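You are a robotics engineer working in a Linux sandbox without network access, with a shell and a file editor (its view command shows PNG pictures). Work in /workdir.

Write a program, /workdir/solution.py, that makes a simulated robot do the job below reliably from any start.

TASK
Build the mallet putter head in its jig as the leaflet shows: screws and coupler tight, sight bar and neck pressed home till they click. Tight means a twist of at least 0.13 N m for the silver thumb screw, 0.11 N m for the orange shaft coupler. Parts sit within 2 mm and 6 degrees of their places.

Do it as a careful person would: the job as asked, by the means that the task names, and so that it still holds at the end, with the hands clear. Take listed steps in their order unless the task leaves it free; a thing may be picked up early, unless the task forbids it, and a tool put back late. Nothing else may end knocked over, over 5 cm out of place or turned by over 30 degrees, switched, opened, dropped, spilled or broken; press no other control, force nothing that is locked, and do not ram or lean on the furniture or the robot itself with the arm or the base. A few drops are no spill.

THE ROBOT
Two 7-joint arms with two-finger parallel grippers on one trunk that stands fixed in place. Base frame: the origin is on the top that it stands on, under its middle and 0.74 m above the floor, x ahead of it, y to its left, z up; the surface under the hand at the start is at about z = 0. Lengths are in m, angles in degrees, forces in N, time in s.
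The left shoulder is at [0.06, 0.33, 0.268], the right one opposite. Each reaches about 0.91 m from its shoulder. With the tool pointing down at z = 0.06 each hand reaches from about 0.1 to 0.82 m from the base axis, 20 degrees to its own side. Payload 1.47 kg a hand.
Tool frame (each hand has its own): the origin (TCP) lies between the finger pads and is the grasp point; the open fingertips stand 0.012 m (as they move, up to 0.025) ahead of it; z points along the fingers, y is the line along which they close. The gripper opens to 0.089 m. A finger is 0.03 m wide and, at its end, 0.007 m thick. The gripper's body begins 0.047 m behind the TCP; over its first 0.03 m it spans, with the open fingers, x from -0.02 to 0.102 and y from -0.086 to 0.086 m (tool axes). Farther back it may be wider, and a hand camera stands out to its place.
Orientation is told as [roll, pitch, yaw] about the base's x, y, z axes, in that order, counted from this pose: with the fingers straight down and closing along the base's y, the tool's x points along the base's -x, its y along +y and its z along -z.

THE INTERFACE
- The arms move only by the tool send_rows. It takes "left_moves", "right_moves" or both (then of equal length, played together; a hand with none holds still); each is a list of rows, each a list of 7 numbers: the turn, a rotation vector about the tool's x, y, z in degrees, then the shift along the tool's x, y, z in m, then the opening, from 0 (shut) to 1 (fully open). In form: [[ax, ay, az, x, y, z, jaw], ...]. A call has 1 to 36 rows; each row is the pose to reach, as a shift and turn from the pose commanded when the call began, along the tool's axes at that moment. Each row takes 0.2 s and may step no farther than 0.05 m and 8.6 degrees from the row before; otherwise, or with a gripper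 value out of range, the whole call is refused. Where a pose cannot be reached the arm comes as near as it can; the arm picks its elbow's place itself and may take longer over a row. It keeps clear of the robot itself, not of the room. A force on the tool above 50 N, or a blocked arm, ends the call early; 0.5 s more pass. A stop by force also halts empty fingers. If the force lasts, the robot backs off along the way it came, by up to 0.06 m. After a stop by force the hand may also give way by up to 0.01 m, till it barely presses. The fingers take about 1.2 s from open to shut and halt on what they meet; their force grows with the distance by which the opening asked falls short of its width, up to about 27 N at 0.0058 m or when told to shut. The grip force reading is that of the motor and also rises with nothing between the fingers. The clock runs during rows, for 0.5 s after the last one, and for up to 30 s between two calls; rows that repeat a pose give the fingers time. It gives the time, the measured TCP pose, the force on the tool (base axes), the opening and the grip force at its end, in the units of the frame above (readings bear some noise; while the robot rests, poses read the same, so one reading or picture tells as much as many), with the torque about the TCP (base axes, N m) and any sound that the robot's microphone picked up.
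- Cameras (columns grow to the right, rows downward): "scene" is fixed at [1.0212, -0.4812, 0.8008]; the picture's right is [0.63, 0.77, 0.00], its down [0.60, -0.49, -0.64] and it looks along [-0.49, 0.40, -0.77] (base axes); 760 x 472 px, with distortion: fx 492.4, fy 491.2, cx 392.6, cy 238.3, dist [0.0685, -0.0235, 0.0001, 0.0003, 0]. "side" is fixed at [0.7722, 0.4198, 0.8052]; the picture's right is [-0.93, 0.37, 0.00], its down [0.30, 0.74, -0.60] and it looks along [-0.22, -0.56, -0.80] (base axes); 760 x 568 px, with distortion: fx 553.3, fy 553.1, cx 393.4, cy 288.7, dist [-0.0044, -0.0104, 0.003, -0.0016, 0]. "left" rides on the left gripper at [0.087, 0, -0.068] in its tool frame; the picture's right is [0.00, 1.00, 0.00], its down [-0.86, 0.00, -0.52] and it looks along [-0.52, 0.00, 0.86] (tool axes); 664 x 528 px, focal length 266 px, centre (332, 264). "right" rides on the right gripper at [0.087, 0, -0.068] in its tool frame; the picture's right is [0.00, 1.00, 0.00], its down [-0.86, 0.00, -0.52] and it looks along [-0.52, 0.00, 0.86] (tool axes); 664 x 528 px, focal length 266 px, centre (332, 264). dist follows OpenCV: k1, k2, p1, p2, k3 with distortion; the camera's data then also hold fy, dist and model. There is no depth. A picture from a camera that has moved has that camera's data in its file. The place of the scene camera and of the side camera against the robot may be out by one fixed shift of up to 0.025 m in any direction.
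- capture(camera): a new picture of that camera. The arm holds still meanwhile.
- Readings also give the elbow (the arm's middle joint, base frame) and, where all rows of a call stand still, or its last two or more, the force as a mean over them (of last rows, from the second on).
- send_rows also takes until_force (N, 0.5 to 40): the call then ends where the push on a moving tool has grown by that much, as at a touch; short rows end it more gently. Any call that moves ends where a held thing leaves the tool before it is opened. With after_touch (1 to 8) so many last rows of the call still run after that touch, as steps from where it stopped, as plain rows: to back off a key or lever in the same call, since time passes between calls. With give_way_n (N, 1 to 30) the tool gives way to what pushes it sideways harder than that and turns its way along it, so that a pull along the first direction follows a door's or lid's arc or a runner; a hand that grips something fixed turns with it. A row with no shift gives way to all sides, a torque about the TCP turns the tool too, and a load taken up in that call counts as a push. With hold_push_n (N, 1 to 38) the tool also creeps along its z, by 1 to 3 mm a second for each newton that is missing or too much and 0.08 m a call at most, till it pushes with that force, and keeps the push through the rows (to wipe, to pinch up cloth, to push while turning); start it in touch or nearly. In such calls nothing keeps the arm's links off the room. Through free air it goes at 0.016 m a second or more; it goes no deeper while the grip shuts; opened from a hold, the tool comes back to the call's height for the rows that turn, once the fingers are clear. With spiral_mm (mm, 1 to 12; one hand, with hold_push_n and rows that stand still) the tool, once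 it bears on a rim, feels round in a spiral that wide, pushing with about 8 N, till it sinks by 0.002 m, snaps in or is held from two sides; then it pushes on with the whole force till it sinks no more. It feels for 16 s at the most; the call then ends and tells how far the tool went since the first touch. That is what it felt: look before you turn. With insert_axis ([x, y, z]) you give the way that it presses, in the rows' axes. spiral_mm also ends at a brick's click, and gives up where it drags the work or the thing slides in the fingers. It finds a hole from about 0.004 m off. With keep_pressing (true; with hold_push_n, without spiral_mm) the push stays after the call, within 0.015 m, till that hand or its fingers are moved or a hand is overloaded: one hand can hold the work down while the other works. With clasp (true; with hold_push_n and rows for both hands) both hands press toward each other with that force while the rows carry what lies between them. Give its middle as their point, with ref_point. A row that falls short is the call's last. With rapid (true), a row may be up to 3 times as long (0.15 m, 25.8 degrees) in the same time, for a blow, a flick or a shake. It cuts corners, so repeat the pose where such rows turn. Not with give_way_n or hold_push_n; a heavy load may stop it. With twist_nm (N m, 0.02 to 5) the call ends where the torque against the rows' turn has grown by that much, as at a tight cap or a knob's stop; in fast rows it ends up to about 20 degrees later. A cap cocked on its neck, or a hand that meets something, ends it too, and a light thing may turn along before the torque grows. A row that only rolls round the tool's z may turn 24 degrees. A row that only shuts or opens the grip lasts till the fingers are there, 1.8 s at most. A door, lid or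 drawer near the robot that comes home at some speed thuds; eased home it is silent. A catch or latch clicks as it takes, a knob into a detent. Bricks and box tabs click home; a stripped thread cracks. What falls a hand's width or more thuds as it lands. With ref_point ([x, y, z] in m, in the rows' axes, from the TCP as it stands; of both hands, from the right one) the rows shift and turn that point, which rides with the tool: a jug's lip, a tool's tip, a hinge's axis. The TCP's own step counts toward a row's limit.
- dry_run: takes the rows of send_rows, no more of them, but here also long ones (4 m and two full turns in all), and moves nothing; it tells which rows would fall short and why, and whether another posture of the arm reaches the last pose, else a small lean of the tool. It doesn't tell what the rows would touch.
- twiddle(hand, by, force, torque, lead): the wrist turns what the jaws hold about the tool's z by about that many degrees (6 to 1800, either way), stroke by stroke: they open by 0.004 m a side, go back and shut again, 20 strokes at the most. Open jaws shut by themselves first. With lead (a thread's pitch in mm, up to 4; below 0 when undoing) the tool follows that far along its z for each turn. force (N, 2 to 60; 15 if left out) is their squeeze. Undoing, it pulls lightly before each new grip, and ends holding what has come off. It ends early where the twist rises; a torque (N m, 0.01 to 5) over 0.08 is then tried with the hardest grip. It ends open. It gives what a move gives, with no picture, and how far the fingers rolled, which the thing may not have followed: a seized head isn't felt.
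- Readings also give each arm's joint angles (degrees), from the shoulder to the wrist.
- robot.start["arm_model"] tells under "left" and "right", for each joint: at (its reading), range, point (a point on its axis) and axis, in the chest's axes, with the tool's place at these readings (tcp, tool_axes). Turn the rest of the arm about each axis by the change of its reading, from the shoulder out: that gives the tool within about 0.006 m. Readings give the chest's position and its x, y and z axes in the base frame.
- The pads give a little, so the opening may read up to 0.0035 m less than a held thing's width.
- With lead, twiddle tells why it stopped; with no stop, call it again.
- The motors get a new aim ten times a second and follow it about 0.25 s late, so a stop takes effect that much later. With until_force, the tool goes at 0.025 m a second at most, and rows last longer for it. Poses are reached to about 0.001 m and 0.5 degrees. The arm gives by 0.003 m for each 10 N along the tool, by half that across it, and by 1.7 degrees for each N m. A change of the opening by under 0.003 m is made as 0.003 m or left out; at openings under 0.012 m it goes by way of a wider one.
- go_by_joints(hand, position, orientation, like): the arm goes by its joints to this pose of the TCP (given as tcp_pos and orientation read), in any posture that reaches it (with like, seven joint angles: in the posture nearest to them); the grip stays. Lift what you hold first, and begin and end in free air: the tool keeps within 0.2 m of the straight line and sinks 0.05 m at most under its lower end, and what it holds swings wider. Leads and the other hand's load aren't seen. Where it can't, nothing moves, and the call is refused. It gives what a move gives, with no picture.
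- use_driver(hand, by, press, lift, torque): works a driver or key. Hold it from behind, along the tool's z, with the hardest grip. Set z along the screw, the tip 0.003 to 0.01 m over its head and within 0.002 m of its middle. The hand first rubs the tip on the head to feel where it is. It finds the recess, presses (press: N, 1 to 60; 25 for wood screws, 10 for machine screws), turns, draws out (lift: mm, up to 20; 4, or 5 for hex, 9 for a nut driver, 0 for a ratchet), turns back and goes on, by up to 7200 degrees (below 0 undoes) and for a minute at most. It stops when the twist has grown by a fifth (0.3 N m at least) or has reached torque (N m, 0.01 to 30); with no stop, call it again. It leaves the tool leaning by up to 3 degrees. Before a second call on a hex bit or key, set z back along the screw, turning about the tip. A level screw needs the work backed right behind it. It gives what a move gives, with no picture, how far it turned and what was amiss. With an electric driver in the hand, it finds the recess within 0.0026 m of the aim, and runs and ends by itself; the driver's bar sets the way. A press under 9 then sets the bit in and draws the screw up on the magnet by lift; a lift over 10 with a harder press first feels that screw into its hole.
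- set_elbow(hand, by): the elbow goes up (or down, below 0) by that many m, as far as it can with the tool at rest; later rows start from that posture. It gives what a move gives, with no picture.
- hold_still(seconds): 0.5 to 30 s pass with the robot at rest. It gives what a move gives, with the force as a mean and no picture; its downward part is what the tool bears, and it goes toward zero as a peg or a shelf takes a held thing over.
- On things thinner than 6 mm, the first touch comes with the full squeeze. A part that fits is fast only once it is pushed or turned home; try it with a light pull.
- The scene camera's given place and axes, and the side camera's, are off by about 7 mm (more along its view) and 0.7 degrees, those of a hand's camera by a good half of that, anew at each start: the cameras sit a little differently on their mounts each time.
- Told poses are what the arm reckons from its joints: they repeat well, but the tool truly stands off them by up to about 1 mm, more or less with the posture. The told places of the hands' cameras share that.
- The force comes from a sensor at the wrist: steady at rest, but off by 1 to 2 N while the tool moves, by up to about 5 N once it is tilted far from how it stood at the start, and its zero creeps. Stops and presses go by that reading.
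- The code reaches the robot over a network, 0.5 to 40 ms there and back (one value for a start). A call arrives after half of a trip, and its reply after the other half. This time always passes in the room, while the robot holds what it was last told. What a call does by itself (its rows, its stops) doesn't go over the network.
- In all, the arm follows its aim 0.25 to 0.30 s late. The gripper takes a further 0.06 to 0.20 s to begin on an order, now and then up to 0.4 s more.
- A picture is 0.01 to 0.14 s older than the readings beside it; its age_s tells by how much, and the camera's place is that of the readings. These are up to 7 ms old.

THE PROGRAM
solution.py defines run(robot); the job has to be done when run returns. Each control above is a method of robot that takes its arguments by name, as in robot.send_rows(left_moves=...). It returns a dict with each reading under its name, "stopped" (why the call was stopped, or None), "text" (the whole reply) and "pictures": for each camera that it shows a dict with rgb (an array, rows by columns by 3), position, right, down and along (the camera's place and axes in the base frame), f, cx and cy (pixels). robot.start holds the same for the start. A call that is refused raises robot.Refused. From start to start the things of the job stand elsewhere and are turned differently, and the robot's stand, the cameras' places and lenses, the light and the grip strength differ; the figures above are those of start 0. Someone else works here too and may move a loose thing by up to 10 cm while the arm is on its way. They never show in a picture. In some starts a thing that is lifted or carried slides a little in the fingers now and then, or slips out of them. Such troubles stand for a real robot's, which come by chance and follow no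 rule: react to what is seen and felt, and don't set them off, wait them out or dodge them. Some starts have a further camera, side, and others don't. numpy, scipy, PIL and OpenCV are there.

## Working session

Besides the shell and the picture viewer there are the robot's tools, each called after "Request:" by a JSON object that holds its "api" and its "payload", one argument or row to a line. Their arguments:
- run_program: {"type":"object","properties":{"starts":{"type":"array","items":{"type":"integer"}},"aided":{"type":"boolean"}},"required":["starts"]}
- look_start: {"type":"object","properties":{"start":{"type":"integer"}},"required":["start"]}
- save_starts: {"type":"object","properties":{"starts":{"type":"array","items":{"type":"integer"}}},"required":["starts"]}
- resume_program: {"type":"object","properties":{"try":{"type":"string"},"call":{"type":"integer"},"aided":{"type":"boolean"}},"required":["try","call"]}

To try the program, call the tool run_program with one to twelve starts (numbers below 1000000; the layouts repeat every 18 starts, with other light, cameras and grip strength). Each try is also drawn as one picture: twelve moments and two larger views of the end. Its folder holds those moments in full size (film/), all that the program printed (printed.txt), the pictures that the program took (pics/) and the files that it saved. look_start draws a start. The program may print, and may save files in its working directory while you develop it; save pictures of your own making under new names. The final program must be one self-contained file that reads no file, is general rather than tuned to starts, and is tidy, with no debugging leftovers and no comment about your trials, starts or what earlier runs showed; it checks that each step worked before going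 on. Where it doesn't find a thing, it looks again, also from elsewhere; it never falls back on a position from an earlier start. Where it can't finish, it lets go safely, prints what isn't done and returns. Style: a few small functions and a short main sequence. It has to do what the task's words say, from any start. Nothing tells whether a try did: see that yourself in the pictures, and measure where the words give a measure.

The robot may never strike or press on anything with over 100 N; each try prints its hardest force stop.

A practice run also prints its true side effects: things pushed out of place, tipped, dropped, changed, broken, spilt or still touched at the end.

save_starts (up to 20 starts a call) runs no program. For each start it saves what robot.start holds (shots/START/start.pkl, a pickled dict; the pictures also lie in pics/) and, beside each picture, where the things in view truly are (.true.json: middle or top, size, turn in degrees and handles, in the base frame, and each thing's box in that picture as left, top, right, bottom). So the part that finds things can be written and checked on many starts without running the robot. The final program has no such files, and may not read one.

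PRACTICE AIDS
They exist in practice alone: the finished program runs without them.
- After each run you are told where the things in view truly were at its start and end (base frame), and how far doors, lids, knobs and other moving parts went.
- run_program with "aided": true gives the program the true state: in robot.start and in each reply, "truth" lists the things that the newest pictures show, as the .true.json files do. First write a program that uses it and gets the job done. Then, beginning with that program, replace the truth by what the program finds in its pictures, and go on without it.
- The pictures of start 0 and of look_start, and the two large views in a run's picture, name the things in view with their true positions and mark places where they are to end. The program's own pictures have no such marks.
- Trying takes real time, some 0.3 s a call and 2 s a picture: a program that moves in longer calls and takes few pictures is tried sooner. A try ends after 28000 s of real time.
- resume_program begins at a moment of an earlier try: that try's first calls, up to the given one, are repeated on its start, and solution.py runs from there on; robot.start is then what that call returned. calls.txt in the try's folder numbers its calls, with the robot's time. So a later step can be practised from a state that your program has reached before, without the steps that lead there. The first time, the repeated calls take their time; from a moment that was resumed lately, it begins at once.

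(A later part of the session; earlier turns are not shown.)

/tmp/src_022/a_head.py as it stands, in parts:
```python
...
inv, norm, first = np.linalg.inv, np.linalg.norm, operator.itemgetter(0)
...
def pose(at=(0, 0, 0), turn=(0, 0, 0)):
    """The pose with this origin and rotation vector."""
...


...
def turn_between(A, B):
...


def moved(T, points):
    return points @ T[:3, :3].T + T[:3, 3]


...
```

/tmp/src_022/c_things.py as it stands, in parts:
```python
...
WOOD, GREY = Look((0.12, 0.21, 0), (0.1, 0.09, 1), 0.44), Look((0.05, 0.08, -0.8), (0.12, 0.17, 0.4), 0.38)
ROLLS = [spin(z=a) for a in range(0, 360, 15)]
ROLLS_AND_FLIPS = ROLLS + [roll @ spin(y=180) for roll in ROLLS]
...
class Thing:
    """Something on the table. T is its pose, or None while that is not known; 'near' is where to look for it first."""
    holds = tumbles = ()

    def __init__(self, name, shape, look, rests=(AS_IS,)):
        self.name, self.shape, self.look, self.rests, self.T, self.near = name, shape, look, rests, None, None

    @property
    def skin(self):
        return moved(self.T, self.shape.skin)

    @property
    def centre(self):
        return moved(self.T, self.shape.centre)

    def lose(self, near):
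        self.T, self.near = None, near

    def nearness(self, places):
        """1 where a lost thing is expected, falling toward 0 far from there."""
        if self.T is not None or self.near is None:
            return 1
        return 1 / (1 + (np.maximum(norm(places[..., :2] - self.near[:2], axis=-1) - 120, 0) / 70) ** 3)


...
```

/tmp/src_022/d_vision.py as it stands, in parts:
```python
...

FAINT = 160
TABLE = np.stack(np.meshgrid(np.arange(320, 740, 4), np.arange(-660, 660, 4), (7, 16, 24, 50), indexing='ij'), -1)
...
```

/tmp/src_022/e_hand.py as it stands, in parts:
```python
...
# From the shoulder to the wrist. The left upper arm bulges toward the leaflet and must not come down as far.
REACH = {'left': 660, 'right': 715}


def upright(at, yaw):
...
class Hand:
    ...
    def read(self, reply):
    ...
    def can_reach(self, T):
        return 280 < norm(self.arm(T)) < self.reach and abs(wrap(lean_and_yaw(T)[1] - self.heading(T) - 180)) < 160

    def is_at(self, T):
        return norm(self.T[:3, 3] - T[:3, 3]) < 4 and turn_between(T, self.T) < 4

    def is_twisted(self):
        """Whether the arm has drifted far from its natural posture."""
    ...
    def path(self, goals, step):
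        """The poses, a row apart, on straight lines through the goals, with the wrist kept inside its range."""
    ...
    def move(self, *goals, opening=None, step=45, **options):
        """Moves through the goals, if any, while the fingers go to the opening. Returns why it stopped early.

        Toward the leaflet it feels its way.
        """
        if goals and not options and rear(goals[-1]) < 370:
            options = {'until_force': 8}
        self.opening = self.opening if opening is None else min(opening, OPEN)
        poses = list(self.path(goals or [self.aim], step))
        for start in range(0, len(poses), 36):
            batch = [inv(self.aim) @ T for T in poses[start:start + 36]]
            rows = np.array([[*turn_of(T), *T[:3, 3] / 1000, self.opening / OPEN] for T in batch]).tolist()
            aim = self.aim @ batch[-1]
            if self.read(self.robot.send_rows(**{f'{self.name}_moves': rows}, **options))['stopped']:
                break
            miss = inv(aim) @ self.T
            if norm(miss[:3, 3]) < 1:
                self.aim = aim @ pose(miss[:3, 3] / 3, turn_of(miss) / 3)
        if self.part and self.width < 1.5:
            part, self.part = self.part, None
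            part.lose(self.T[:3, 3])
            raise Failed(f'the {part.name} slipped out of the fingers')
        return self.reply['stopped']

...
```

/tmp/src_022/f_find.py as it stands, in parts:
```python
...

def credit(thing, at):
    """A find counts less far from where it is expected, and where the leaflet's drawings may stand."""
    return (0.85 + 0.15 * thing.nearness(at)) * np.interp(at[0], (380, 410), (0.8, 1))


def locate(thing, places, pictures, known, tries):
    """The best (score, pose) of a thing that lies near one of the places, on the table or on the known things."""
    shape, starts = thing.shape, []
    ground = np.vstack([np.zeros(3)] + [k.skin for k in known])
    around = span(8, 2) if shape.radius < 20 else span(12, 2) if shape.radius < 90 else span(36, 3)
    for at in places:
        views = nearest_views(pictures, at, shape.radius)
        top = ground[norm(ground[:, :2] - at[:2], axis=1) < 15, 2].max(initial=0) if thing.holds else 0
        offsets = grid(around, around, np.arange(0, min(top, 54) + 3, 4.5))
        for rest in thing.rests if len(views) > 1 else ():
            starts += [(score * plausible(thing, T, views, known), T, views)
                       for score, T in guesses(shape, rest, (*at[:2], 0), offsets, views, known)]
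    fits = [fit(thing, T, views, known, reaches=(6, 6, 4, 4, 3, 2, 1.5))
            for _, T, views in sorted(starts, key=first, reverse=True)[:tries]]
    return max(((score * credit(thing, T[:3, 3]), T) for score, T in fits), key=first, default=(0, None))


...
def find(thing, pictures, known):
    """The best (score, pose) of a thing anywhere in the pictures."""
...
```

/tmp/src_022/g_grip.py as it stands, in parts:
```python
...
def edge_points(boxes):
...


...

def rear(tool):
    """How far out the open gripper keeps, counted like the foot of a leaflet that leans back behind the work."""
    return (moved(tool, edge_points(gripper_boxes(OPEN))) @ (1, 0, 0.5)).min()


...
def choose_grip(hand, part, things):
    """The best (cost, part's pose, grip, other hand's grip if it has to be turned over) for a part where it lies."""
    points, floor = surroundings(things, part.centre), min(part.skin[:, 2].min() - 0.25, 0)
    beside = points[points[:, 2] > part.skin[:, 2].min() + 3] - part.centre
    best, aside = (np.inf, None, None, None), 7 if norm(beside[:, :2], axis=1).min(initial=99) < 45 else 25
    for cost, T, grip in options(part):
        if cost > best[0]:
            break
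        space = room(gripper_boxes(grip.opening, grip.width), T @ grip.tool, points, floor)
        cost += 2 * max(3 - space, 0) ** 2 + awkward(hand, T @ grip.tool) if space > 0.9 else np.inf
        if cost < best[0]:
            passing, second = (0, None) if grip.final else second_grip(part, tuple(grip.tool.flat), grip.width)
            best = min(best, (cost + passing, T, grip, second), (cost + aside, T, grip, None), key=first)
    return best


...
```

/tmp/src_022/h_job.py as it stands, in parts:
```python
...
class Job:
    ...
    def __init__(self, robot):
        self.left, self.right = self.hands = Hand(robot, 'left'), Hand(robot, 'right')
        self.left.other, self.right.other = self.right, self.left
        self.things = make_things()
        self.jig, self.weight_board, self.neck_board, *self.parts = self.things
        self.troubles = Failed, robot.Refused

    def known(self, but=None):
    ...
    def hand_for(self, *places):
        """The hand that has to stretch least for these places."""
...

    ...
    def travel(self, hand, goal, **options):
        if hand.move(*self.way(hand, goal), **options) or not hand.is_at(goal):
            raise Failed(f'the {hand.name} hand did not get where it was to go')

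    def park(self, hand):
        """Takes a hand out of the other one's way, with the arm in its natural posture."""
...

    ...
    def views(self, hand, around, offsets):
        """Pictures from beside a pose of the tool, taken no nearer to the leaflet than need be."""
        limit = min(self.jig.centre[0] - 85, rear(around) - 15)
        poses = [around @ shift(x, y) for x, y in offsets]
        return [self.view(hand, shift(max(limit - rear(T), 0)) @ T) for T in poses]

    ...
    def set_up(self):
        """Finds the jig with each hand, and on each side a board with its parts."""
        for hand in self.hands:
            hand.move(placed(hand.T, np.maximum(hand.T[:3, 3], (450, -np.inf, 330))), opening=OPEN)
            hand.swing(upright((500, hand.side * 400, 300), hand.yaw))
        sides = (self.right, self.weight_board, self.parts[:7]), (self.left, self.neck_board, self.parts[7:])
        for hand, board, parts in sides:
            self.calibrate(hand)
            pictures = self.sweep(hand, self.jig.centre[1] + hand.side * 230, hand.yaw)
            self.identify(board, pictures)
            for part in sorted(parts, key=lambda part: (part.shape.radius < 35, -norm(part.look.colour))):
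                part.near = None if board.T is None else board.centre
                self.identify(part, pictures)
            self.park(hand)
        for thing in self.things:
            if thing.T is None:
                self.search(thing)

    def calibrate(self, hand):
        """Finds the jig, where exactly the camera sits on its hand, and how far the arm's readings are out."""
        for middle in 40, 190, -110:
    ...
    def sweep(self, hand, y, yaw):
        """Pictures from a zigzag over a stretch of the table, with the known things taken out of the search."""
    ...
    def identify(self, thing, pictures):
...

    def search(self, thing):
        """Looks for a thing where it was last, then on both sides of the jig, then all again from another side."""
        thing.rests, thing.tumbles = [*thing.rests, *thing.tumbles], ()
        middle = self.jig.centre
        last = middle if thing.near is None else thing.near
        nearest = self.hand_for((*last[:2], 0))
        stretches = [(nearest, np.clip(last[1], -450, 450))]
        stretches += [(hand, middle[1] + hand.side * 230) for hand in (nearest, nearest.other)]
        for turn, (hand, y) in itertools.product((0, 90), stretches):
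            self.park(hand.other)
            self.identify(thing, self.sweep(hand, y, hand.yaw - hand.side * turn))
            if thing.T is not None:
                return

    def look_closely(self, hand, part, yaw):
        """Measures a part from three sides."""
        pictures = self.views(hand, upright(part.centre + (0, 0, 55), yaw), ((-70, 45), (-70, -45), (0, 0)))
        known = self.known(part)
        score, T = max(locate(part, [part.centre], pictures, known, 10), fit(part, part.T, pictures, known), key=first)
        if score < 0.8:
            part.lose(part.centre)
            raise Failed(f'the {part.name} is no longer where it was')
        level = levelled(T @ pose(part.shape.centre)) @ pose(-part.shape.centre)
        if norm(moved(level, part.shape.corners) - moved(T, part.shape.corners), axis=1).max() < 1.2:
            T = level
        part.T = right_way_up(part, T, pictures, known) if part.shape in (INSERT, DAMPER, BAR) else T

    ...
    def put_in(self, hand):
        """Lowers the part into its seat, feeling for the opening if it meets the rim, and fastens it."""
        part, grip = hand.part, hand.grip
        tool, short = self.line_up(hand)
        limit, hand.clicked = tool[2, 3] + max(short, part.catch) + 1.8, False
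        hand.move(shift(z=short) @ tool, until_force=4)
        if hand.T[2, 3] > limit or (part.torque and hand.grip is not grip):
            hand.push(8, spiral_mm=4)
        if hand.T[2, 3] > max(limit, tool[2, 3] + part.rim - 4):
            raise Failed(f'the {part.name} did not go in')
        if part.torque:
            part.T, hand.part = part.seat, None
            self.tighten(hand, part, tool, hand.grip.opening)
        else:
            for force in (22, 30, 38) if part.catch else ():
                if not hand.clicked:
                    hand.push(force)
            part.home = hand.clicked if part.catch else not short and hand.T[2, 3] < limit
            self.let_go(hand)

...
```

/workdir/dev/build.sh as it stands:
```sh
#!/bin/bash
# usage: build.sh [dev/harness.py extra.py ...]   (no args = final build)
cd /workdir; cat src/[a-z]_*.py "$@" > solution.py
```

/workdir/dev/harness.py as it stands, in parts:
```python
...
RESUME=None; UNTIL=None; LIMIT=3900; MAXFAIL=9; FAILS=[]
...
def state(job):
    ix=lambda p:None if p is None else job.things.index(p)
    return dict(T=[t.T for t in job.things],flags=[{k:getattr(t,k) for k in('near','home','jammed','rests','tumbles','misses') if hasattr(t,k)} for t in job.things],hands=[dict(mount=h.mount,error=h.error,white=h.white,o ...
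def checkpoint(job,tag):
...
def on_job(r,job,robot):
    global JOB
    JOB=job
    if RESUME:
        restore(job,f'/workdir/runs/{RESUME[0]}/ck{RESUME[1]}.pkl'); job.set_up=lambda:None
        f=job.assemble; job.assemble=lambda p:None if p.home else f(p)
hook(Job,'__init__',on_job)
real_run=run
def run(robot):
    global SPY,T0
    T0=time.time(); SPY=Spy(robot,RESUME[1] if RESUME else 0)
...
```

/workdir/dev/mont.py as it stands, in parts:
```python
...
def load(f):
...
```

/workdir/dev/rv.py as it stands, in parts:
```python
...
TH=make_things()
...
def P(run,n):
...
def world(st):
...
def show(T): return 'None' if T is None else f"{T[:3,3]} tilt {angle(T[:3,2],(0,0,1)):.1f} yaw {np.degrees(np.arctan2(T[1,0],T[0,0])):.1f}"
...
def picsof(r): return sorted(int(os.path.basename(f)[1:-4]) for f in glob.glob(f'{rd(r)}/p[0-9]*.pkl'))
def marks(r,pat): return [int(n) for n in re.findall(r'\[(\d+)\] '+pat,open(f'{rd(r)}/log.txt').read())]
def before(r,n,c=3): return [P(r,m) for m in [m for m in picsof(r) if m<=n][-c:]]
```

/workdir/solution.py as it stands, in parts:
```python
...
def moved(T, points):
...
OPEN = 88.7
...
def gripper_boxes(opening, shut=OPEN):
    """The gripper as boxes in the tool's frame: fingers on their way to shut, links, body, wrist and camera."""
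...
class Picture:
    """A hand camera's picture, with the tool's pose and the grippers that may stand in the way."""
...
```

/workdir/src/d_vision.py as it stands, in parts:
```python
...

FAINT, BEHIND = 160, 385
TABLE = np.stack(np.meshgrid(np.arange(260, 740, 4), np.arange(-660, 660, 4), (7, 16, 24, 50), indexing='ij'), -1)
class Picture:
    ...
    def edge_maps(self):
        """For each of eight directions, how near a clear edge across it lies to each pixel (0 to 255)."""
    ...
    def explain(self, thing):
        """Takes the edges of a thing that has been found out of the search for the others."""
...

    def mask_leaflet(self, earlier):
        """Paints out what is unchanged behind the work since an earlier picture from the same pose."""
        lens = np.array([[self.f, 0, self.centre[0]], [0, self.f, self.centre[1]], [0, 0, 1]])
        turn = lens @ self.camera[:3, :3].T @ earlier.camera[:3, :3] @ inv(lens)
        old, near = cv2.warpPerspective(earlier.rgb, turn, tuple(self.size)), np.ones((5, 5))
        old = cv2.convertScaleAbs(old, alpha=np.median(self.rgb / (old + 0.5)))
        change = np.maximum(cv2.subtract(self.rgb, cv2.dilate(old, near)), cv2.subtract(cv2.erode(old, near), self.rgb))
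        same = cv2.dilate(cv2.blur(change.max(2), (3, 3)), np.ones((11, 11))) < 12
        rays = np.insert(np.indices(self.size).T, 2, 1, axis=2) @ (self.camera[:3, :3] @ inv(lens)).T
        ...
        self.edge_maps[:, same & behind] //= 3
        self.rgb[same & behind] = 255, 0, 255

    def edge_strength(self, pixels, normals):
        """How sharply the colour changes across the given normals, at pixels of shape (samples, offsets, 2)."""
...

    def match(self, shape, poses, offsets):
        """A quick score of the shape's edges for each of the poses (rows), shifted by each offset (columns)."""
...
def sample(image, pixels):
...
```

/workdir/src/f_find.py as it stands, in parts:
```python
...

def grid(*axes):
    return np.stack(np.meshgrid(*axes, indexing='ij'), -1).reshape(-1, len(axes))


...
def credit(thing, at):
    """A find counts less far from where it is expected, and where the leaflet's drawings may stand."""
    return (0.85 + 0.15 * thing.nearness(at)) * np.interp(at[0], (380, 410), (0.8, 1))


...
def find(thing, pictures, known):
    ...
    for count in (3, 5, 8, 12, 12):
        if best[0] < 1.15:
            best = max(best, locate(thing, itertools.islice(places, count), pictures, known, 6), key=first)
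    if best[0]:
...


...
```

```bash
cd /workdir; cat > /tmp/st.py <<'E'
import glob,re
for d in sorted(glob.glob('runs/01[4-9]*')+glob.glob('runs/02*')):
    try: L=open(d+'/log.txt').read().split('\n')
    except: continue
    L=[l for l in L if l.startswith('[')]
    k0=next((k for k,l in enumerate(L) if 'CHECKPOINT setup' in l),-1)
    out=[]
    for k,l in enumerate(L):
        m=re.match(r'\[(\d+)\] find (.*) (\d\.\d\d) \[(.*)\] tilt',l)
        if m and k>k0:
            res=''
            for l2 in L[k+1:]:
                m2=re.match(r'\[\d+\] locate .* (\d\.\d\d) ',l2)
                if m2 and not res: res=m2[1]
                if ' find ' in l2: res+='-';break
                if 'FAILED' in l2: res+=' F:'+('gone' if 'no longer' in l2 else 'miss' if 'missed' in l2 else 'room' if 'room' in l2 else 'slip' if 'slipped' in l2 else 'other');break
                if 'picked' in l2: res+=' ok';break
            out.append(f"{m[1]} {m[2].split()[-1]} {m[3]}>{res}")
    if out: print(d[5:].replace('_start',':'),'|'.join(out)[:330])
E
python3 /tmp/st.py
```

```text
014:12 415 screw 1.22>1.22 ok
014:20 286 screw 1.30>1.19 ok
014:22 80 insert 1.24>0.72 F:gone|103 insert 1.26>0.61 F:gone|126 insert 0.81>-|140 insert 0.78>-|155 insert 0.88>-|170 insert 1.12>1.18 ok
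014:25 114 damper 1.76>1.76 ok|439 neck 1.12>1.20 ok
014:26 374 screw 1.44>1.46 ok|415 screw 1.62>1.41 ok|504 bar 1.42>1.62 ok|571 neck 1.38>1.25 ok|599 neck 1.37>1.35 ok
014:31 297 weight 1.64>1.46 ok|393 screw 1.45>1.38 ok|434 screw 1.52>1.32 ok|680 coupler 1.67>1.45 ok
014:32 267 weight 0.53>-|281 weight 0.46>-|296 weight 0.28>-|311 weight 0.84>-|325 weight 0.67>-|340 weight 0.23> F:other
014:35 149 damper 1.34>1.18 ok|585 coupler 1.75>1.59 ok
015:19 287 crown 1.44>1.46 ok|512 coupler 1.48>1.45 ok|539 coupler 1.62>0.27 F:gone|561 coupler 1.61>1.38 ok
015:21 277 crown 0.48>-|291 crown 0.59>-|306 crown 0.67>-|321 crown 1.51>0.49 F:gone|343 crown 0.89>-|357 crown 0.65>-|372 crown 0.67>-|387 crown 1.51>0.50 F:gone|409 crown 1.21>0.50 F:gone|431 crown 1.19>1.37 F:other|462 crown 1.23>1.37 F:other|493 crown 1.24>0.48 F:gone
015:24 366 screw 1.35>1.15 ok
015:27 118 damper 1.48>1.15 F:room
015:29 264 crown 1.60>1.50 ok
015:32 379 screw 1.36>1.35 ok
016:27 118 damper 1.50>1.48 F:room|145 damper 1.78>1.52 F:miss|171 damper 1.83>1.61 F:miss|197 damper 1.66>1.57 F:miss|223 damper 1.77>1.60 F:miss|250 damper 1.70>1.51 ok
017:21 277 crown 1.25>1.36 ok
018:36 86 insert 1.53>1.13 ok|196 weight 1.79>1.39 ok|259 weight 1.11>0.93 F:room|285 weight 1.36>1.50 ok|359 crown 1.48>1.26 ok|567 ferrule 0.57>-|581 ferrule 0.60>-|596 ferrule 0.82>-|611 ferrule 0.95>-|625 ferrule 1.45>0.65 F:gone|647 ferrule 0.54>-|661 ferrule 0.71>-|676 ferrule 0.63>-|691 ferrule 0.47>-|705 ferrule 0.70>-|720 ferr
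018:37 87 insert 1.45>1.42 ok|167 damper 1.17>0.75 F:gone|189 damper 0.84>-|203 damper 0.26>-|218 damper 0.96>0.84 F:miss|245 damper 0.94>-|259 damper 0.91>-|274 damper 1.04>0.84 F:miss|301 damper 1.05>0.96 F:room|327 damper 1.06>0.72 F:gone|349 damper 1.09>0.69 F:gone|371 damper 1.11>0.64 F:gone|393 damper 1.09>0.76 F:gone
018:38 87 insert 1.26>1.37 ok|235 weight 1.52>1.25 ok|322 crown 1.70>1.62 ok|374 screw 1.40>1.31 F:miss|399 screw 1.46>1.51 ok|428 screw 1.59>1.41 ok|604 neck 1.23>0.99 ok
018:39 98 insert 1.04>1.07 ok|206 damper 1.47>1.56 F:room|232 damper 1.44>1.32 F:room|258 damper 1.52>1.57 F:room|285 damper 1.49>1.59 F:room|311 damper 1.57>1.54 F:room|337 damper 1.60>1.72 F:room|364 damper 1.65>1.60 ok|516 weight 1.11>1.39 ok|731 screw 1.29>1.33 ok|823 screw 1.37>1.51 ok|981 ferrule 0.53>-|995 ferrule 0.70>-|1010 fe
018:40 91 insert 1.11>1.74 ok|281 crown 1.39>1.60 ok|361 screw 0.75>-|375 screw 0.82>-|390 screw 0.91>-|405 screw 0.96>0.38 F:gone|428 screw 1.06>0.92 ok|596 bar 1.26>1.38 ok|685 ferrule 0.74>-|699 ferrule 0.80>-|714 ferrule 0.79>-|729 ferrule 0.60>-|743 ferrule 0.74>-|758 ferrule 0.57> F:other
018:41 211 weight 1.67>1.59 ok|328 crown 1.71>1.63 ok|384 screw 1.38>1.48 ok|499 screw 1.45>1.40 ok|704 coupler 1.81>1.82 ok
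018:42 185 weight 1.83>1.52 ok|305 crown 1.40>1.47 ok|370 screw 1.42>1.19 ok|515 bar 0.73>-|529 bar 0.99>0.56 F:gone|551 bar 0.93>-|565 bar 0.87>-|580 bar 0.71>-|595 bar 1.11>0.53 F:gone|617 bar 0.86>-|631 bar 0.82>-|646 bar 0.79>-|661 bar 1.16>0.63 F:gone|683 bar 0.86>-|697 bar 0.74>-|712 bar 0.80>-|727 bar 0.93>-|741 bar 1.14>0.61 F:
018:43 118 damper 1.43>1.51 F:room|144 damper 1.53>1.46 F:room|171 damper 1.49>1.49 F:room|198 damper 1.55>1.43 ok|340 weight 0.93>-|354 weight 0.48>-|369 weight 0.89>-|384 weight 1.13>1.53 ok|606 bar 0.77>-|620 bar 0.70>-|636 bar 0.80>-|651 bar 1.01>0.63 F:gone|674 bar 0.83>-|688 bar 0.84>-|703 bar 0.85>-|718 bar 1.21>0.53 F:gone|741 
018:44 87 insert 1.61>1.24 ok|221 weight 1.73>1.31 ok|285 weight 1.25>1.56 ok|352 crown 1.58>1.30 ok|423 screw 1.15>1.14 ok
018:45 89 insert 1.43>1.61 ok|168 damper 1.75>1.59 ok|260 weight 1.41>1.38 ok|321 weight 0.29>-|335 weight 0.29>-|350 weight 0.84>-|365 weight 0.63>-|379 weight 0.30>-|394 weight 0.29> F:other
018:46 85 insert 1.47>1.72 F:miss|111 insert 1.54>1.58 ok|276 weight 1.64>1.60 ok|303 weight 1.93>1.54 ok|332 weight 1.48>1.28 ok|419 crown 1.53>1.63 ok|490 screw 1.35>1.35 ok|517 screw 1.29>1.05 ok|635 screw 1.39>1.36 ok|767 neck 1.10>1.37 ok|809 ferrule 1.31>1.26 ok
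018:47 204 weight 1.40>1.31 ok|291 crown 1.45>1.51 ok|322 crown 1.71>1.68 ok|395 screw 1.42>1.49 ok|486 screw 1.51>1.44 ok|616 neck 1.36>1.21 ok
020:43 118 damper 1.48>1.34 ok
021:39 206 damper 1.42>1.30 ok
022:48 131 damper 1.48>1.72 ok|312 weight 1.16>1.48 ok|395 screw 1.24>1.16 ok|495 screw 1.32>1.28 ok|591 screw 1.42>1.39 ok
022:50 249 weight 1.49>1.35 ok
022:51 556 coupler 1.59>1.49 ok
022:52 439 neck 1.29>1.36 ok
022:53 341 screw 1.26>1.16 ok
022:54 114 damper 1.68>1.53 F:miss|141 damper 1.62>1.52 ok
022:56 146 weight 1.72>1.49 ok|173 weight 1.77>1.32 ok|342 screw 1.55>1.61 ok|369 screw 0.84>-|383 screw 0.90>-|399 screw 1.10>0.81 F:miss|426 screw 0.83>-|440 screw 0.86>-|455 screw 0.85>-|470 screw 0.88>-|484 screw 1.04>0.66 F:gone|506 screw 0.79>-|520 screw 1.05>0.82 F:miss|546 screw 0.93>-|560 screw 0.84>-|575 screw 1.13>0.73 F:gon
022:57 221 weight 1.72>1.80 ok|333 screw 1.59>1.50 ok|572 coupler 1.73>1.03 F:miss|598 coupler 1.86>1.62 ok
022:58 536 coupler 1.78>1.21 ok
022:59 547 coupler 1.65>1.48 ok
```

```bash
cd /workdir; ls runs/018_start40 | grep -v '^p[0-9]\|^ck' ; cat > /tmp/s4.py <<'E'
exec(open('/workdir/dev/rv.py').read())
r='018_start40'
a,b=P(r,47),P(r,365)
cv2.imwrite('/workdir/v/a.png',np.hstack([a.raw,b.raw])[:,:,::-1])
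import json
xs=[]
for f in glob.glob('/workdir/shots/*/pics/*scene*.true.json'):
    d=json.load(open(f)); 
    d=d if isinstance(d,list) else d.get('things',d)
    if not xs: print(str(d)[:600])
    xs.append(d)
E
timeout 100 python3 /tmp/s4.py; grep -n "stopped\|blocked" runs/018_start40/log.txt | grep -v "until_force\|twist_nm\|twiddle\|hold_push" | cut -c1-250 | head
```

```text
calls.txt
film
film.png
log.txt
pics
printed.txt
solution.py
[{'name': 'gold putter weight', 'centre': [0.456, -0.27, 0.008], 'size': [0.016, 0.016, 0.016], 'yaw': 36.0, 'tilt': 0, 'foot_top_z': [0.0, 0.016], 'box': [352, 291, 360, 301]}, {'name': 'gold putter weight', 'centre': [0.474, -0.341, 0.017], 'size': [0.016, 0.016, 0.016], 'yaw': 52.0, 'tilt': 0, 'foot_top_z': [0.009, 0.025], 'box': [333, 308, 342, 319]}, {'name': 'blue putter weight', 'centre': [0.526, -0.326, 0.017], 'size': [0.016, 0.016, 0.016], 'yaw': -38.0, 'tilt': 0, 'foot_top_z': [0.009, 0.025], 'box': [359, 315, 368, 326]}, {'name': 'blue putter weight', 'centre': [0.676, -0.231, 0.00
```

View /workdir/v/a.png

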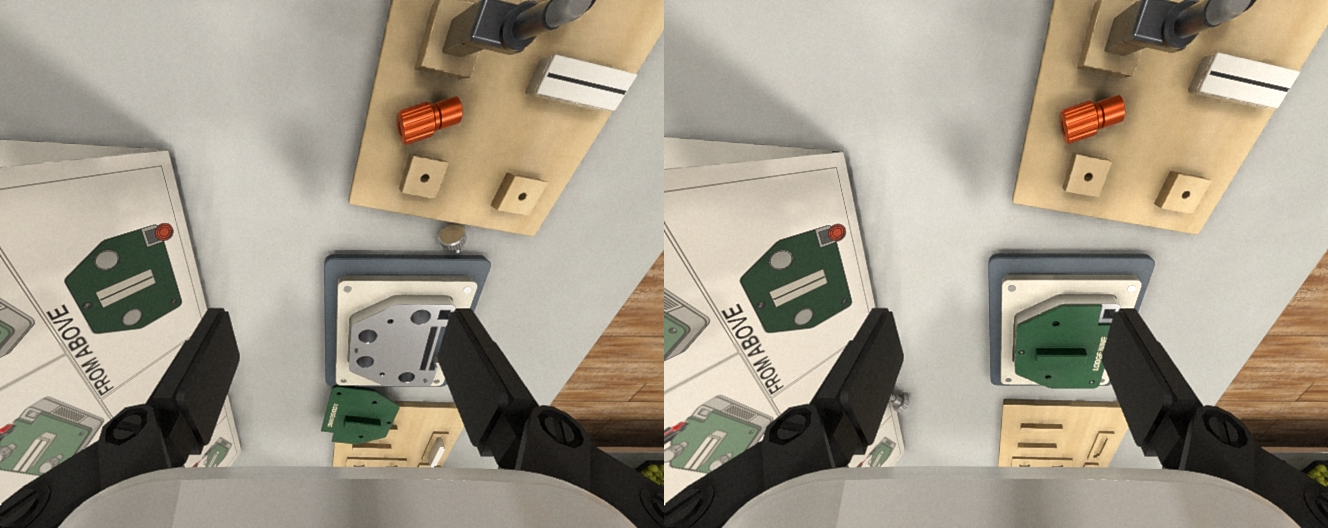

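```bash
cd /workdir; python3 - <<'E'
import re
s=open('src/d_vision.py').read()
a=s.index('    def mask_leaflet'); b=s.index('    def edge_strength')
s=s[:a]+'''    def paint_out(self, earlier):
        """Takes all out of the search that looks as it does in the pixels of an earlier picture from the same pose."""
        old = cv2.convertScaleAbs(earlier, alpha=np.median(self.rgb / (earlier + 0.5)))
        flow = cv2.calcOpticalFlowFarneback(self.rgb.max(2), old.max(2), None, 0.5, 1, 81, 3, 5, 1.2, 0)
        old, near = sample(old, np.indices(self.size).T + np.clip(flow, -5, 5)), np.ones((3, 3))
        change = np.maximum(cv2.subtract(self.rgb, cv2.dilate(old, near)), cv2.subtract(cv2.erode(old, near), self.rgb))
        same = cv2.dilate(cv2.blur(change.max(2), (3, 3)), np.ones((11, 11))) < 12
        self.edge_maps[:, same] //= 3
        self.rgb[same], self.compared = (255, 0, 255), True

'''+s[b:]
s=s.replace('FAINT, BEHIND = 160, 385','FAINT = 160')
open('src/d_vision.py','w').write(s)
E
cat > /tmp/s2.py <<'E'
exec(open('/workdir/dev/rv.py').read())
import sys,time
credit=lambda thing,at:1
for a in sys.argv[1:]:
  r,ix,*ns=a.split(':'); n0=marks(r,'CHECKPOINT setup')[0]; olds=[P(r,n) for n in picsof(r) if n<=n0]
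  for n in ns:
    ps=before(r,int(n),7); st=ps[-1].state; world(st); t=TH[int(ix)]; fl=st['flags'][int(ix)]; t.near=None; t.rests=fl.get('rests',[*t.rests,*t.tumbles])
    known=[k for k in TH if k.T is not None]; c=0
    for p,k in itertools.product(ps,known): p.explain(k)
    t0=time.time()
    for p,o in itertools.product(ps,olds):
        if norm(p.tool-o.tool)<4: p.paint_out(o.rgb); c+=1
    t1=time.time()
    cv2.imwrite(f'/workdir/v/m{r[-2:]}_{n}.png',cv2.resize(np.hstack([ps[k].rgb[:,:,::-1] for k in (0,1,2,3)]),None,fx=.55,fy=.55))
    s,T=find(t,ps,known); print(r,n,c,t.name,f'{s:.2f}',show(T),f'{t1-t0:.1f} {time.time()-t1:.0f}s',flush=True)
E
timeout 500 dev/par.sh /tmp/s2.py "022_start56:10:383:399 018_start45:8:335:350 018_start43:12:620:636 018_start43:7:354:369" "018_start40:10:375:390 018_start40:14:699:714 018_start42:12:529:565:580 014_start22:3:140:155"; python3 -c "
import cv2,numpy as np
cv2.imwrite('v/a.png',np.vstack([cv2.imread(f'v/{n}.png') for n in ('m56_383','m40_375','m40_390','m45_350')]))"
```

```text
022_start56 383 7 thumb screw 1.64 [291.84 298.2   12.87] tilt 95.2 yaw 73.2 0.7 5s
022_start56 399 7 thumb screw 1.00 [466.49 172.    24.75] tilt 113.5 yaw -32.0 0.7 22s
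018_start45 335 7 gold weight 1.34 [300.53 -15.13   8.43] tilt 88.0 yaw -147.2 0.7 5s
018_start45 350 7 gold weight 1.64 [299.88 -15.18   8.81] tilt 94.6 yaw 32.7 0.7 3s
018_start43 620 7 sight bar 1.21 [525.68 143.03  38.95] tilt 7.7 yaw -1.8 0.7 60s
018_start43 636 7 sight bar 1.06 [350.89  70.33   4.78] tilt 29.3 yaw -89.3 0.7 47s
018_start43 354 7 gold weight 0.44 [546.5  105.22  40.13] tilt 116.9 yaw -129.4 0.7 20s
018_start43 369 7 gold weight 0.89 [543.84  96.15  33.59] tilt 147.7 yaw -21.9 0.7 20s
018_start40 375 7 thumb screw 1.05 [335.8  238.44  22.04] tilt 117.5 yaw -43.2 0.8 19s
018_start40 390 7 thumb screw 1.27 [339.58  36.57  12.61] tilt 96.3 yaw 9.9 0.7 7s
018_start40 699 6 ferrule 1.19 [508.31 143.92  46.72] tilt 0.7 yaw 99.8 0.6 18s
018_start40 714 7 ferrule 1.42 [508.56 144.36  47.33] tilt 1.2 yaw 99.0 0.7 6s
018_start42 529 7 sight bar 0.91 [534.23  93.33  39.36] tilt 7.5 yaw 178.4 0.7 66s
018_start42 565 7 sight bar 1.11 [522.29  94.86  39.43] tilt 5.5 yaw -177.7 0.7 69s
018_start42 580 7 sight bar 1.08 [524.18  98.44  47.41] tilt 162.1 yaw -2.6 0.7 58s
014_start22 140 7 face insert 0.81 [561.27  73.04  21.93] tilt 6.0 yaw 91.5 0.7 15s
014_start22 155 7 face insert 0.44 [726.56 448.89  10.73] tilt 102.6 yaw -179.3 0.7 11s
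```

View /workdir/v/a.png

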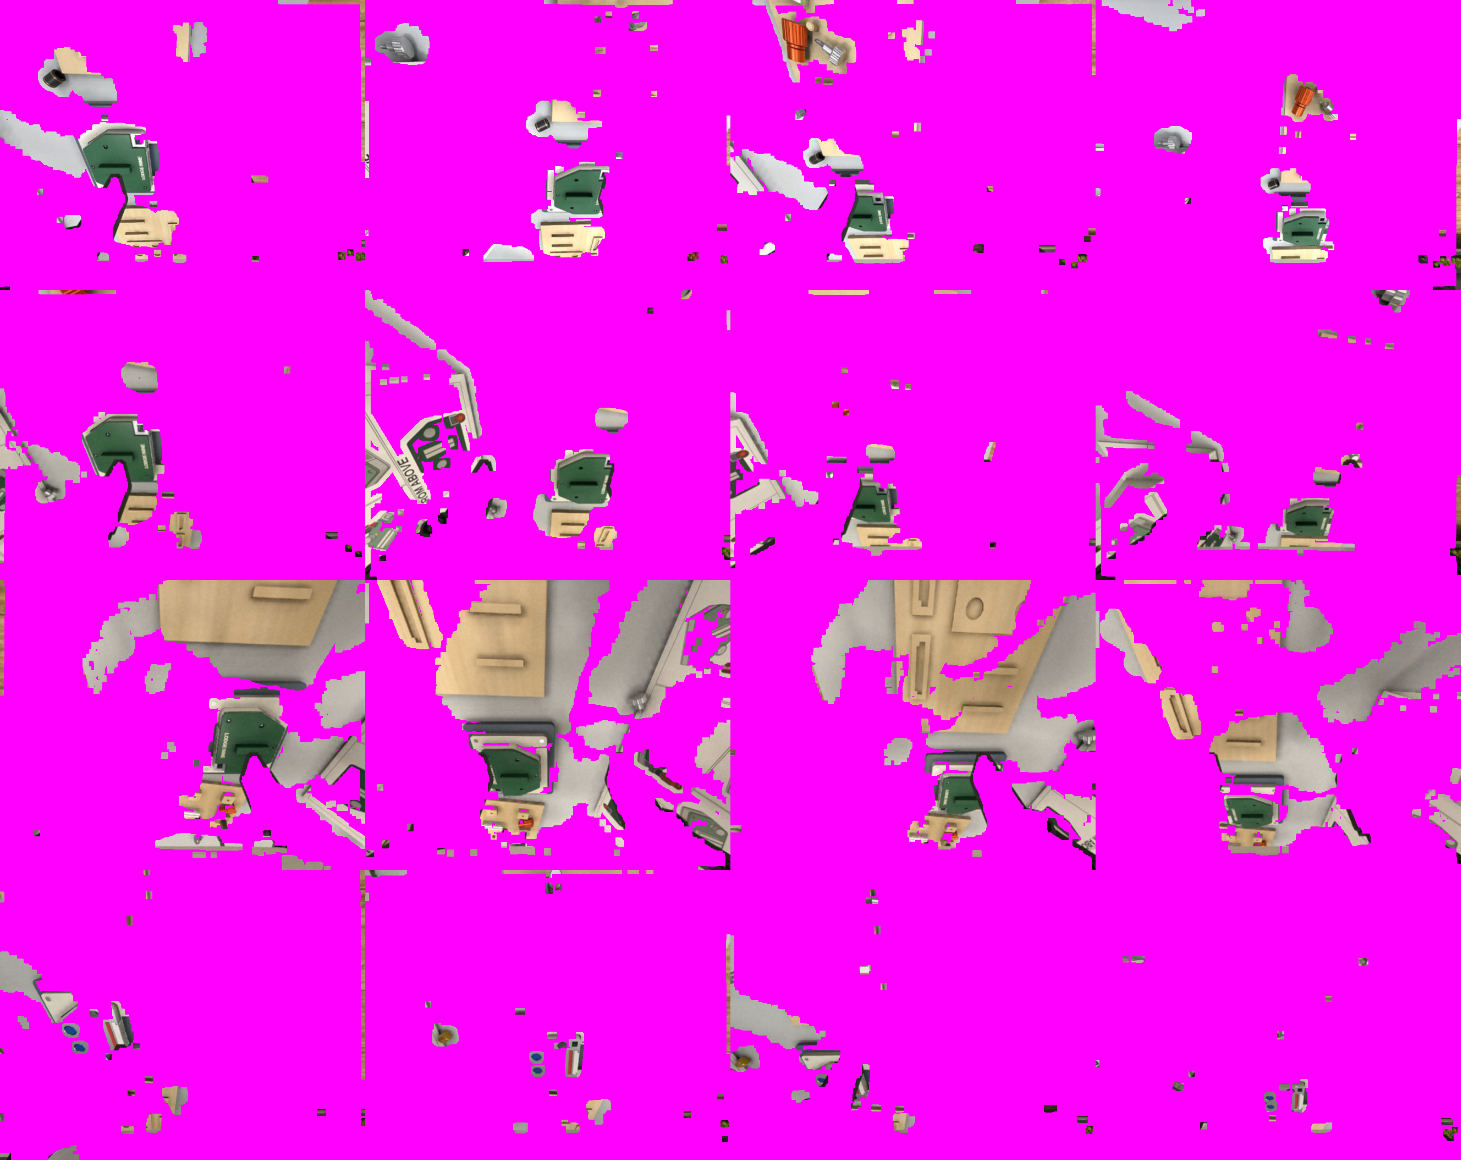

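```bash
cd /workdir; cat > /tmp/st2.py <<'E'
import glob,re
for d in sorted(glob.glob('runs/01[2-9]*')+glob.glob('runs/02*')):
    try: L=open(d+'/log.txt').read().split('\n')
    except: continue
    out=[]
    for k,l in enumerate(L):
        m=re.match(r'\[(\d+)\] tool \[(.*)\] short',l)
        if m:
            f=[x for x in L[max(k-8,0):k] if 'in_fingers' in x and 'refine' not in x]
            if not f or not re.search('screw|coupler',f[-1]): continue
            z0=float(m[2].split()[2]); zs=[]
            for l2 in L[k+1:k+4]:
                if 'until_force' in l2 or 'spiral' in l2: zs.append(round(float(re.search(r'p=\[(.*?)\]',l2)[1].split()[2])-z0,1))
                if 'FAILED' in l2: zs.append('FAIL')
                if 'twiddle' in l2: break
            sl=re.search(r'slid \[(.*?)\]',f[-1])[1].split()
            out.append(('c' if 'coupler' in f[-1] else 's')+'/'.join(map(str,zs))+(f'(slid {sl[0]},{sl[2]})' if abs(float(sl[2]))>1 or abs(float(sl[0]))>1 else ''))
    if out: print(d[5:].replace('_start',':'),' '.join(out))
E
python3 /tmp/st2.py | tail -42
```

```text
012:0 s4.8 s12.0/13.9/FAIL(slid -2.6,6.) s15.4/17.1/FAIL s11.0/12.1/FAIL(slid 3.2,2.7) s11.3/12.8/FAIL
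012:12 s4.9 s5.0 c4.8(slid -2.4,-1.4)
012:3 s5.7 s4.6 c4.8
012:9 s5.2 s5.1 c5.2
014:12 s4.2 s5.5 c3.3(slid -0.2,-1.2)
014:20 s5.8 s5.2 c3.3
014:25 s4.8 s5.2 c4.5
014:26 s7.3(slid -2.1,4.5) s4.7
014:28 s5.1 s4.1 c3.9
014:31 s4.6 s4.5 c4.0
014:34 s9.1/5.6 s5.3 c4.2
014:35 s4.7 s5.9 c4.5
015:18 s4.3 s4.8 c4.5(slid 0.2,-1.1)
015:19 s7.1 s5.7(slid -0.9,1.4) c4.3
015:22 s5.4 s5.1 c4.6
015:23 s5.3 s5.2 c4.5(slid -0.1,-1.7)
015:24 s6.1 s4.2 c3.9
015:29 s5.0 s5.0 c5.2
015:32 s8.5/4.4 s5.4 c3.7
015:33 s8.6/6.2 s4.9 c5.4
018:36 s3.6 s4.6
018:38 s5.5 s4.9(slid -0.8,1.1) c8.8/0.4
018:39 s6.1(slid -3.4,3.) s4.1 s5.2
018:40 s5.4 s5.5
018:41 s6.2 s4.7 c10.2/1.8
018:42 s4.1 s5.1
018:43 s4.6 s4.5
018:44 s6.4 s5.7 c3.6
018:46 s2.8 s8.3/4.5 c5.0
018:47 s5.5(slid -0.1,1.2) s8.2/2.2 c5.5
022:48 s7.9/7.5/FAIL(slid 0.9,1.6) s17.8/11.5/FAIL s18.8/12.3/FAIL
022:49 s5.5 s5.3/5.4(slid 0.,2.8) c4.3
022:50 s5.7 s5.2 c2.9(slid -0.,-2.)
022:51 s4.1 s3.4(slid -0.5,-1.2) c5.6
022:52 s5.6 s5.5 c5.5
022:53 s5.6 s4.9 c2.7(slid 0.3,-1.3)
022:54 s5.8 s6.0 c2.7
022:55 s5.1 s5.5 c10.8/0.7
022:57 s5.4 s5.0 c4.0
022:58 s5.1 s9.4/5.7 c7.3
022:59 s4.3 s9.2/5.2 c5.5
```

```bash
cd /workdir; python3 - <<'E'
def sub(f,a,b):
    s=open(f).read(); assert s.count(a)==1,(f,a,s.count(a)); open(f,'w').write(s.replace(a,b))
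sub('src/d_vision.py',"self.rgb[same], self.compared = (255, 0, 255), True","self.rgb[same] = 255, 0, 255")
sub('src/d_vision.py','"""Takes all out of the search that looks as it does in the pixels of an earlier picture from the same pose."""','"""Takes all out of the search that is the same in the pixels of an earlier picture from this pose."""')
J='src/h_job.py'
sub(J,"""        self.troubles = Failed, robot.Refused
""","""        self.troubles, self.first_sights = (Failed, robot.Refused), []
""")
sub(J,"limit = min(self.jig.centre[0] - 85, rear(around) - 15)","limit = min(self.jig.centre[0] - 85, max(rear(around) - 15, min(around[0, 3] + 20, FREE)))")
sub(J,"""        sides = (self.right, self.weight_board, self.parts[:7]), (self.left, self.neck_board, self.parts[7:])
""","""        sides = (self.right, self.weight_board, self.parts[:7]), (self.left, self.neck_board, self.parts[7:])
        sights = []
""")
sub(J,"""            self.identify(board, pictures)
""","""            sights += [(picture.tool, picture.rgb) for picture in pictures]
            self.identify(board, pictures)
""")
sub(J,"""                self.search(thing)

    def calibrate""","""                self.search(thing)
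        self.first_sights = sights

    def calibrate""")
s=open(J).read(); a=s.index('    def search(self'); b=s.index('    def look_closely')
s=s[:a]+'''    def search(self, thing):
        """Looks for a thing where it was last, then among all that has changed, then again from another side."""
        thing.rests, thing.tumbles = [*thing.rests, *thing.tumbles], ()
        middle = self.jig.centre
        last = middle if thing.near is None else thing.near
        nearest, best = self.hand_for((*last[:2], 0)), (0.95 + 0.1 * thing.doubts, None)
        stretches = [(nearest, np.clip(last[1], -450, 450))]
        stretches += [(hand, middle[1] + hand.side * 230) for hand in (nearest, nearest.other)]
        for turn, (hand, y) in itertools.product((0, 90), stretches):
            self.park(hand.other)
            pictures, thing.near = self.sweep(hand, y, hand.yaw - hand.side * turn), last
            for picture, (tool, earlier) in itertools.product(pictures, self.first_sights):
                if norm(picture.tool - tool) < 5:
                    picture.paint_out(earlier)
                    thing.near = None
            best = max(best, find(thing, pictures, self.known()), key=first)
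            if best[0] > SURE and best[1] is not None:
                break
        thing.T, thing.doubts = best[1], thing.doubts + (best[0] < SURE)

'''+s[b:]
open(J,'w').write(s)
sub(J,"""        if hand.T[2, 3] > max(limit, tool[2, 3] + part.rim - 4):
""","""        if hand.T[2, 3] > max(limit, tool[2, 3] + part.rim + (1 if part.torque else -4)):
""")
sub(J,'''"""Lowers the part into its seat, feeling for the opening if it meets the rim, and fastens it."""''','''"""Lowers the part into its seat, feeling for the opening if it meets the rim, and fastens it.

        A thread that may have caught is never drawn back, as the head would come with it.
        """''')
F='src/f_find.py'
sub(F,"""        if best[0] < 1.15:
""","""        if best[0] < SURE:
""")
sub(F,"""finding

def grid""","""finding

SURE = 1.15


def grid""")
sub(F,'''    """A find counts less far from where it is expected, and where the leaflet's drawings may stand."""
    return (0.85 + 0.15 * thing.nearness(at)) * np.interp(at[0], (380, 410), (0.8, 1))
''','''    """A thing that is expected somewhere counts less far from there, and where the leaflet's drawings may stand."""
    return 1 if thing.near is None else (0.85 + 0.15 * thing.nearness(at)) * np.interp(at[0], (380, 410), (0.8, 1))
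''')
sub('src/c_things.py',"""    holds = tumbles = ()
""","""    holds, tumbles, doubts = (), (), 0
""")
H='src/e_hand.py'
sub(H,"REACH = {'left': 660, 'right': 715}\n","REACH = {'left': 660, 'right': 715}\nFREE = 370  # The leaflet stands somewhere behind this x.\n")
sub(H,"rear(goals[-1]) < 370","rear(goals[-1]) < FREE")
sub(H,"return 280 < norm","return 220 < norm")
G='src/g_grip.py'
sub(G,'''def rear(tool):
    """How far out the open gripper keeps, counted like the foot of a leaflet that leans back behind the work."""
    return (moved(tool, edge_points(gripper_boxes(OPEN))) @ (1, 0, 0.5)).min()''','''def rear(tool, opening=OPEN):
    """How far out a gripper keeps, counted like the foot of a leaflet that leans back behind the work."""
    return (moved(tool, edge_points(gripper_boxes(opening))) @ (1, 0, 0.5)).min()''')
sub(G,"""if space > 0.9 else np.inf
        if cost < best[0]:
""","""if space > 0.9 else np.inf
        cost += max(min(part.centre[0] - 8, FREE) - rear(T @ grip.tool, grip.opening), 0) / 3
        if cost < best[0]:
""")
E
grep -n "identify" src/*.py; dev/build.sh; python3 -c "import solution"; awk 'length>120' solution.py
```

```text
src/h_job.py:89:            self.identify(board, pictures)
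src/h_job.py:92:                self.identify(part, pictures)
src/h_job.py:127:    def identify(self, thing, pictures):
```

```bash
cd /workdir; python3 - <<'E'
def sub(f,a,b):
    s=open(f).read(); assert s.count(a)==1,(f,a,s.count(a)); open(f,'w').write(s.replace(a,b))
sub('src/a_head.py','''def moved(T, points):''','''def alike(A, B):
    return norm(A[:3, 3] - B[:3, 3]) < 4 and turn_between(A, B) < 4


def moved(T, points):''')
sub('src/e_hand.py','''    def is_at(self, T):
        return norm(self.T[:3, 3] - T[:3, 3]) < 4 and turn_between(T, self.T) < 4

''','')
s=open('src/h_job.py').read().replace('hand.is_at(goal)','alike(hand.T, goal)').replace('norm(picture.tool - tool) < 5','alike(picture.tool, tool)'); open('src/h_job.py','w').write(s)
F='src/f_find.py'
s=open(F).read(); a=s.index('def credit('); b=s.index('def locate(')
s=s[:a]+s[b:]; open(F,'w').write(s)
sub(F,"""    return max(((score * credit(thing, T[:3, 3]), T) for score, T in fits), key=first, default=(0, None))""",
"""    fits = [(score * (0.8 + 0.2 * thing.nearness(moved(T, shape.centre))), T) for score, T in fits]
    return max(fits, key=first, default=(0, None))""")
sub('src/c_things.py','''        """1 where a lost thing is expected, falling toward 0 far from there."""
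        if self.T is not None or self.near is None:
            return 1
        return 1 / (1 + (np.maximum(norm(places[..., :2] - self.near[:2], axis=-1) - 120, 0) / 70) ** 3)''','''        """1 where a lost thing is expected, falling toward 0 far from there and among the leaflet's drawings."""
        if self.T is not None or self.near is None:
            return 1
        away = np.maximum(norm(places[..., :2] - self.near[:2], axis=-1) - 120, 0)
        return np.clip((places[..., 0] - FREE) / 50 + 0.4, 0, 1) / (1 + (away / 70) ** 3)''')
sub('src/e_hand.py',"FREE = 370  # The leaflet stands somewhere behind this x.\n","")
sub('src/c_things.py',"ROLLS = [spin","FREE = 370  # The leaflet stands somewhere behind this x.\nROLLS = [spin")
sub('dev/harness.py',"""job.set_up=lambda:None
""","""job.set_up=lambda:None
        d=f'/workdir/runs/{RESUME[0]}'; n0=int(re.search(r'\\[(\\d+)\\] CHECKPOINT setup',open(d+'/log.txt').read())[1])
        for n in range(n0):
            if os.path.exists(f'{d}/p{n}.pkl'):
                m=pickle.load(open(f'{d}/p{n}.pkl','rb')); m['rgb']=cv2.imread(f'{d}/p{n}.png')[:,:,::-1].copy(); job.first_sights.append((m['tool'],Picture(m,m['tool'],m['mount']).rgb))
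""")
sub('dev/harness.py',"'misses') if","'misses','doubts') if")
E
grep -n "is_at\|credit" src/*.py dev/harness.py; dev/build.sh; python3 -c "import solution"; awk 'length>120' solution.py
python3 - <<'E'
import json,glob
r={}
for f in glob.glob('/workdir/shots/*/pics/*.true.json'):
    for t in json.load(open(f)):
        if 'centre' in t: r.setdefault(t['name'],[]).append(t['centre'][0])
for k,v in r.items(): print(k,min(v),max(v))
E
```

```text
(no output)
```

```bash
cd /workdir; ls shots | head -30 | tr '\n' ' '; ls shots/3 shots/3/pics; python3 - <<'E'
import json,glob
r={}
fs=glob.glob('/workdir/shots/*/pics/*.true.json'); print(len(fs))
for f in fs:
    for t in json.load(open(f)):
        c=t.get('centre') or t.get('middle') or t.get('top')
        if c: r.setdefault(t['name'],[]).append(c[0])
for k,v in r.items(): print(k,min(v),max(v))
E
```

```text
0 1 10 11 12 13 14 15 16 17 2 3 4 5 6 7 8 9 shots/3:
pics
start.pkl

shots/3/pics:
000_left.json
000_left.png
000_left.true.json
000_right.json
000_right.png
000_right.true.json
000_scene.json
000_scene.png
000_scene.true.json
000_side.json
000_side.png
000_side.true.json
72Traceback (most recent call last):
  File "<stdin>", line 6, in <module>
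AttributeError: 'str' object has no attribute 'get'
```

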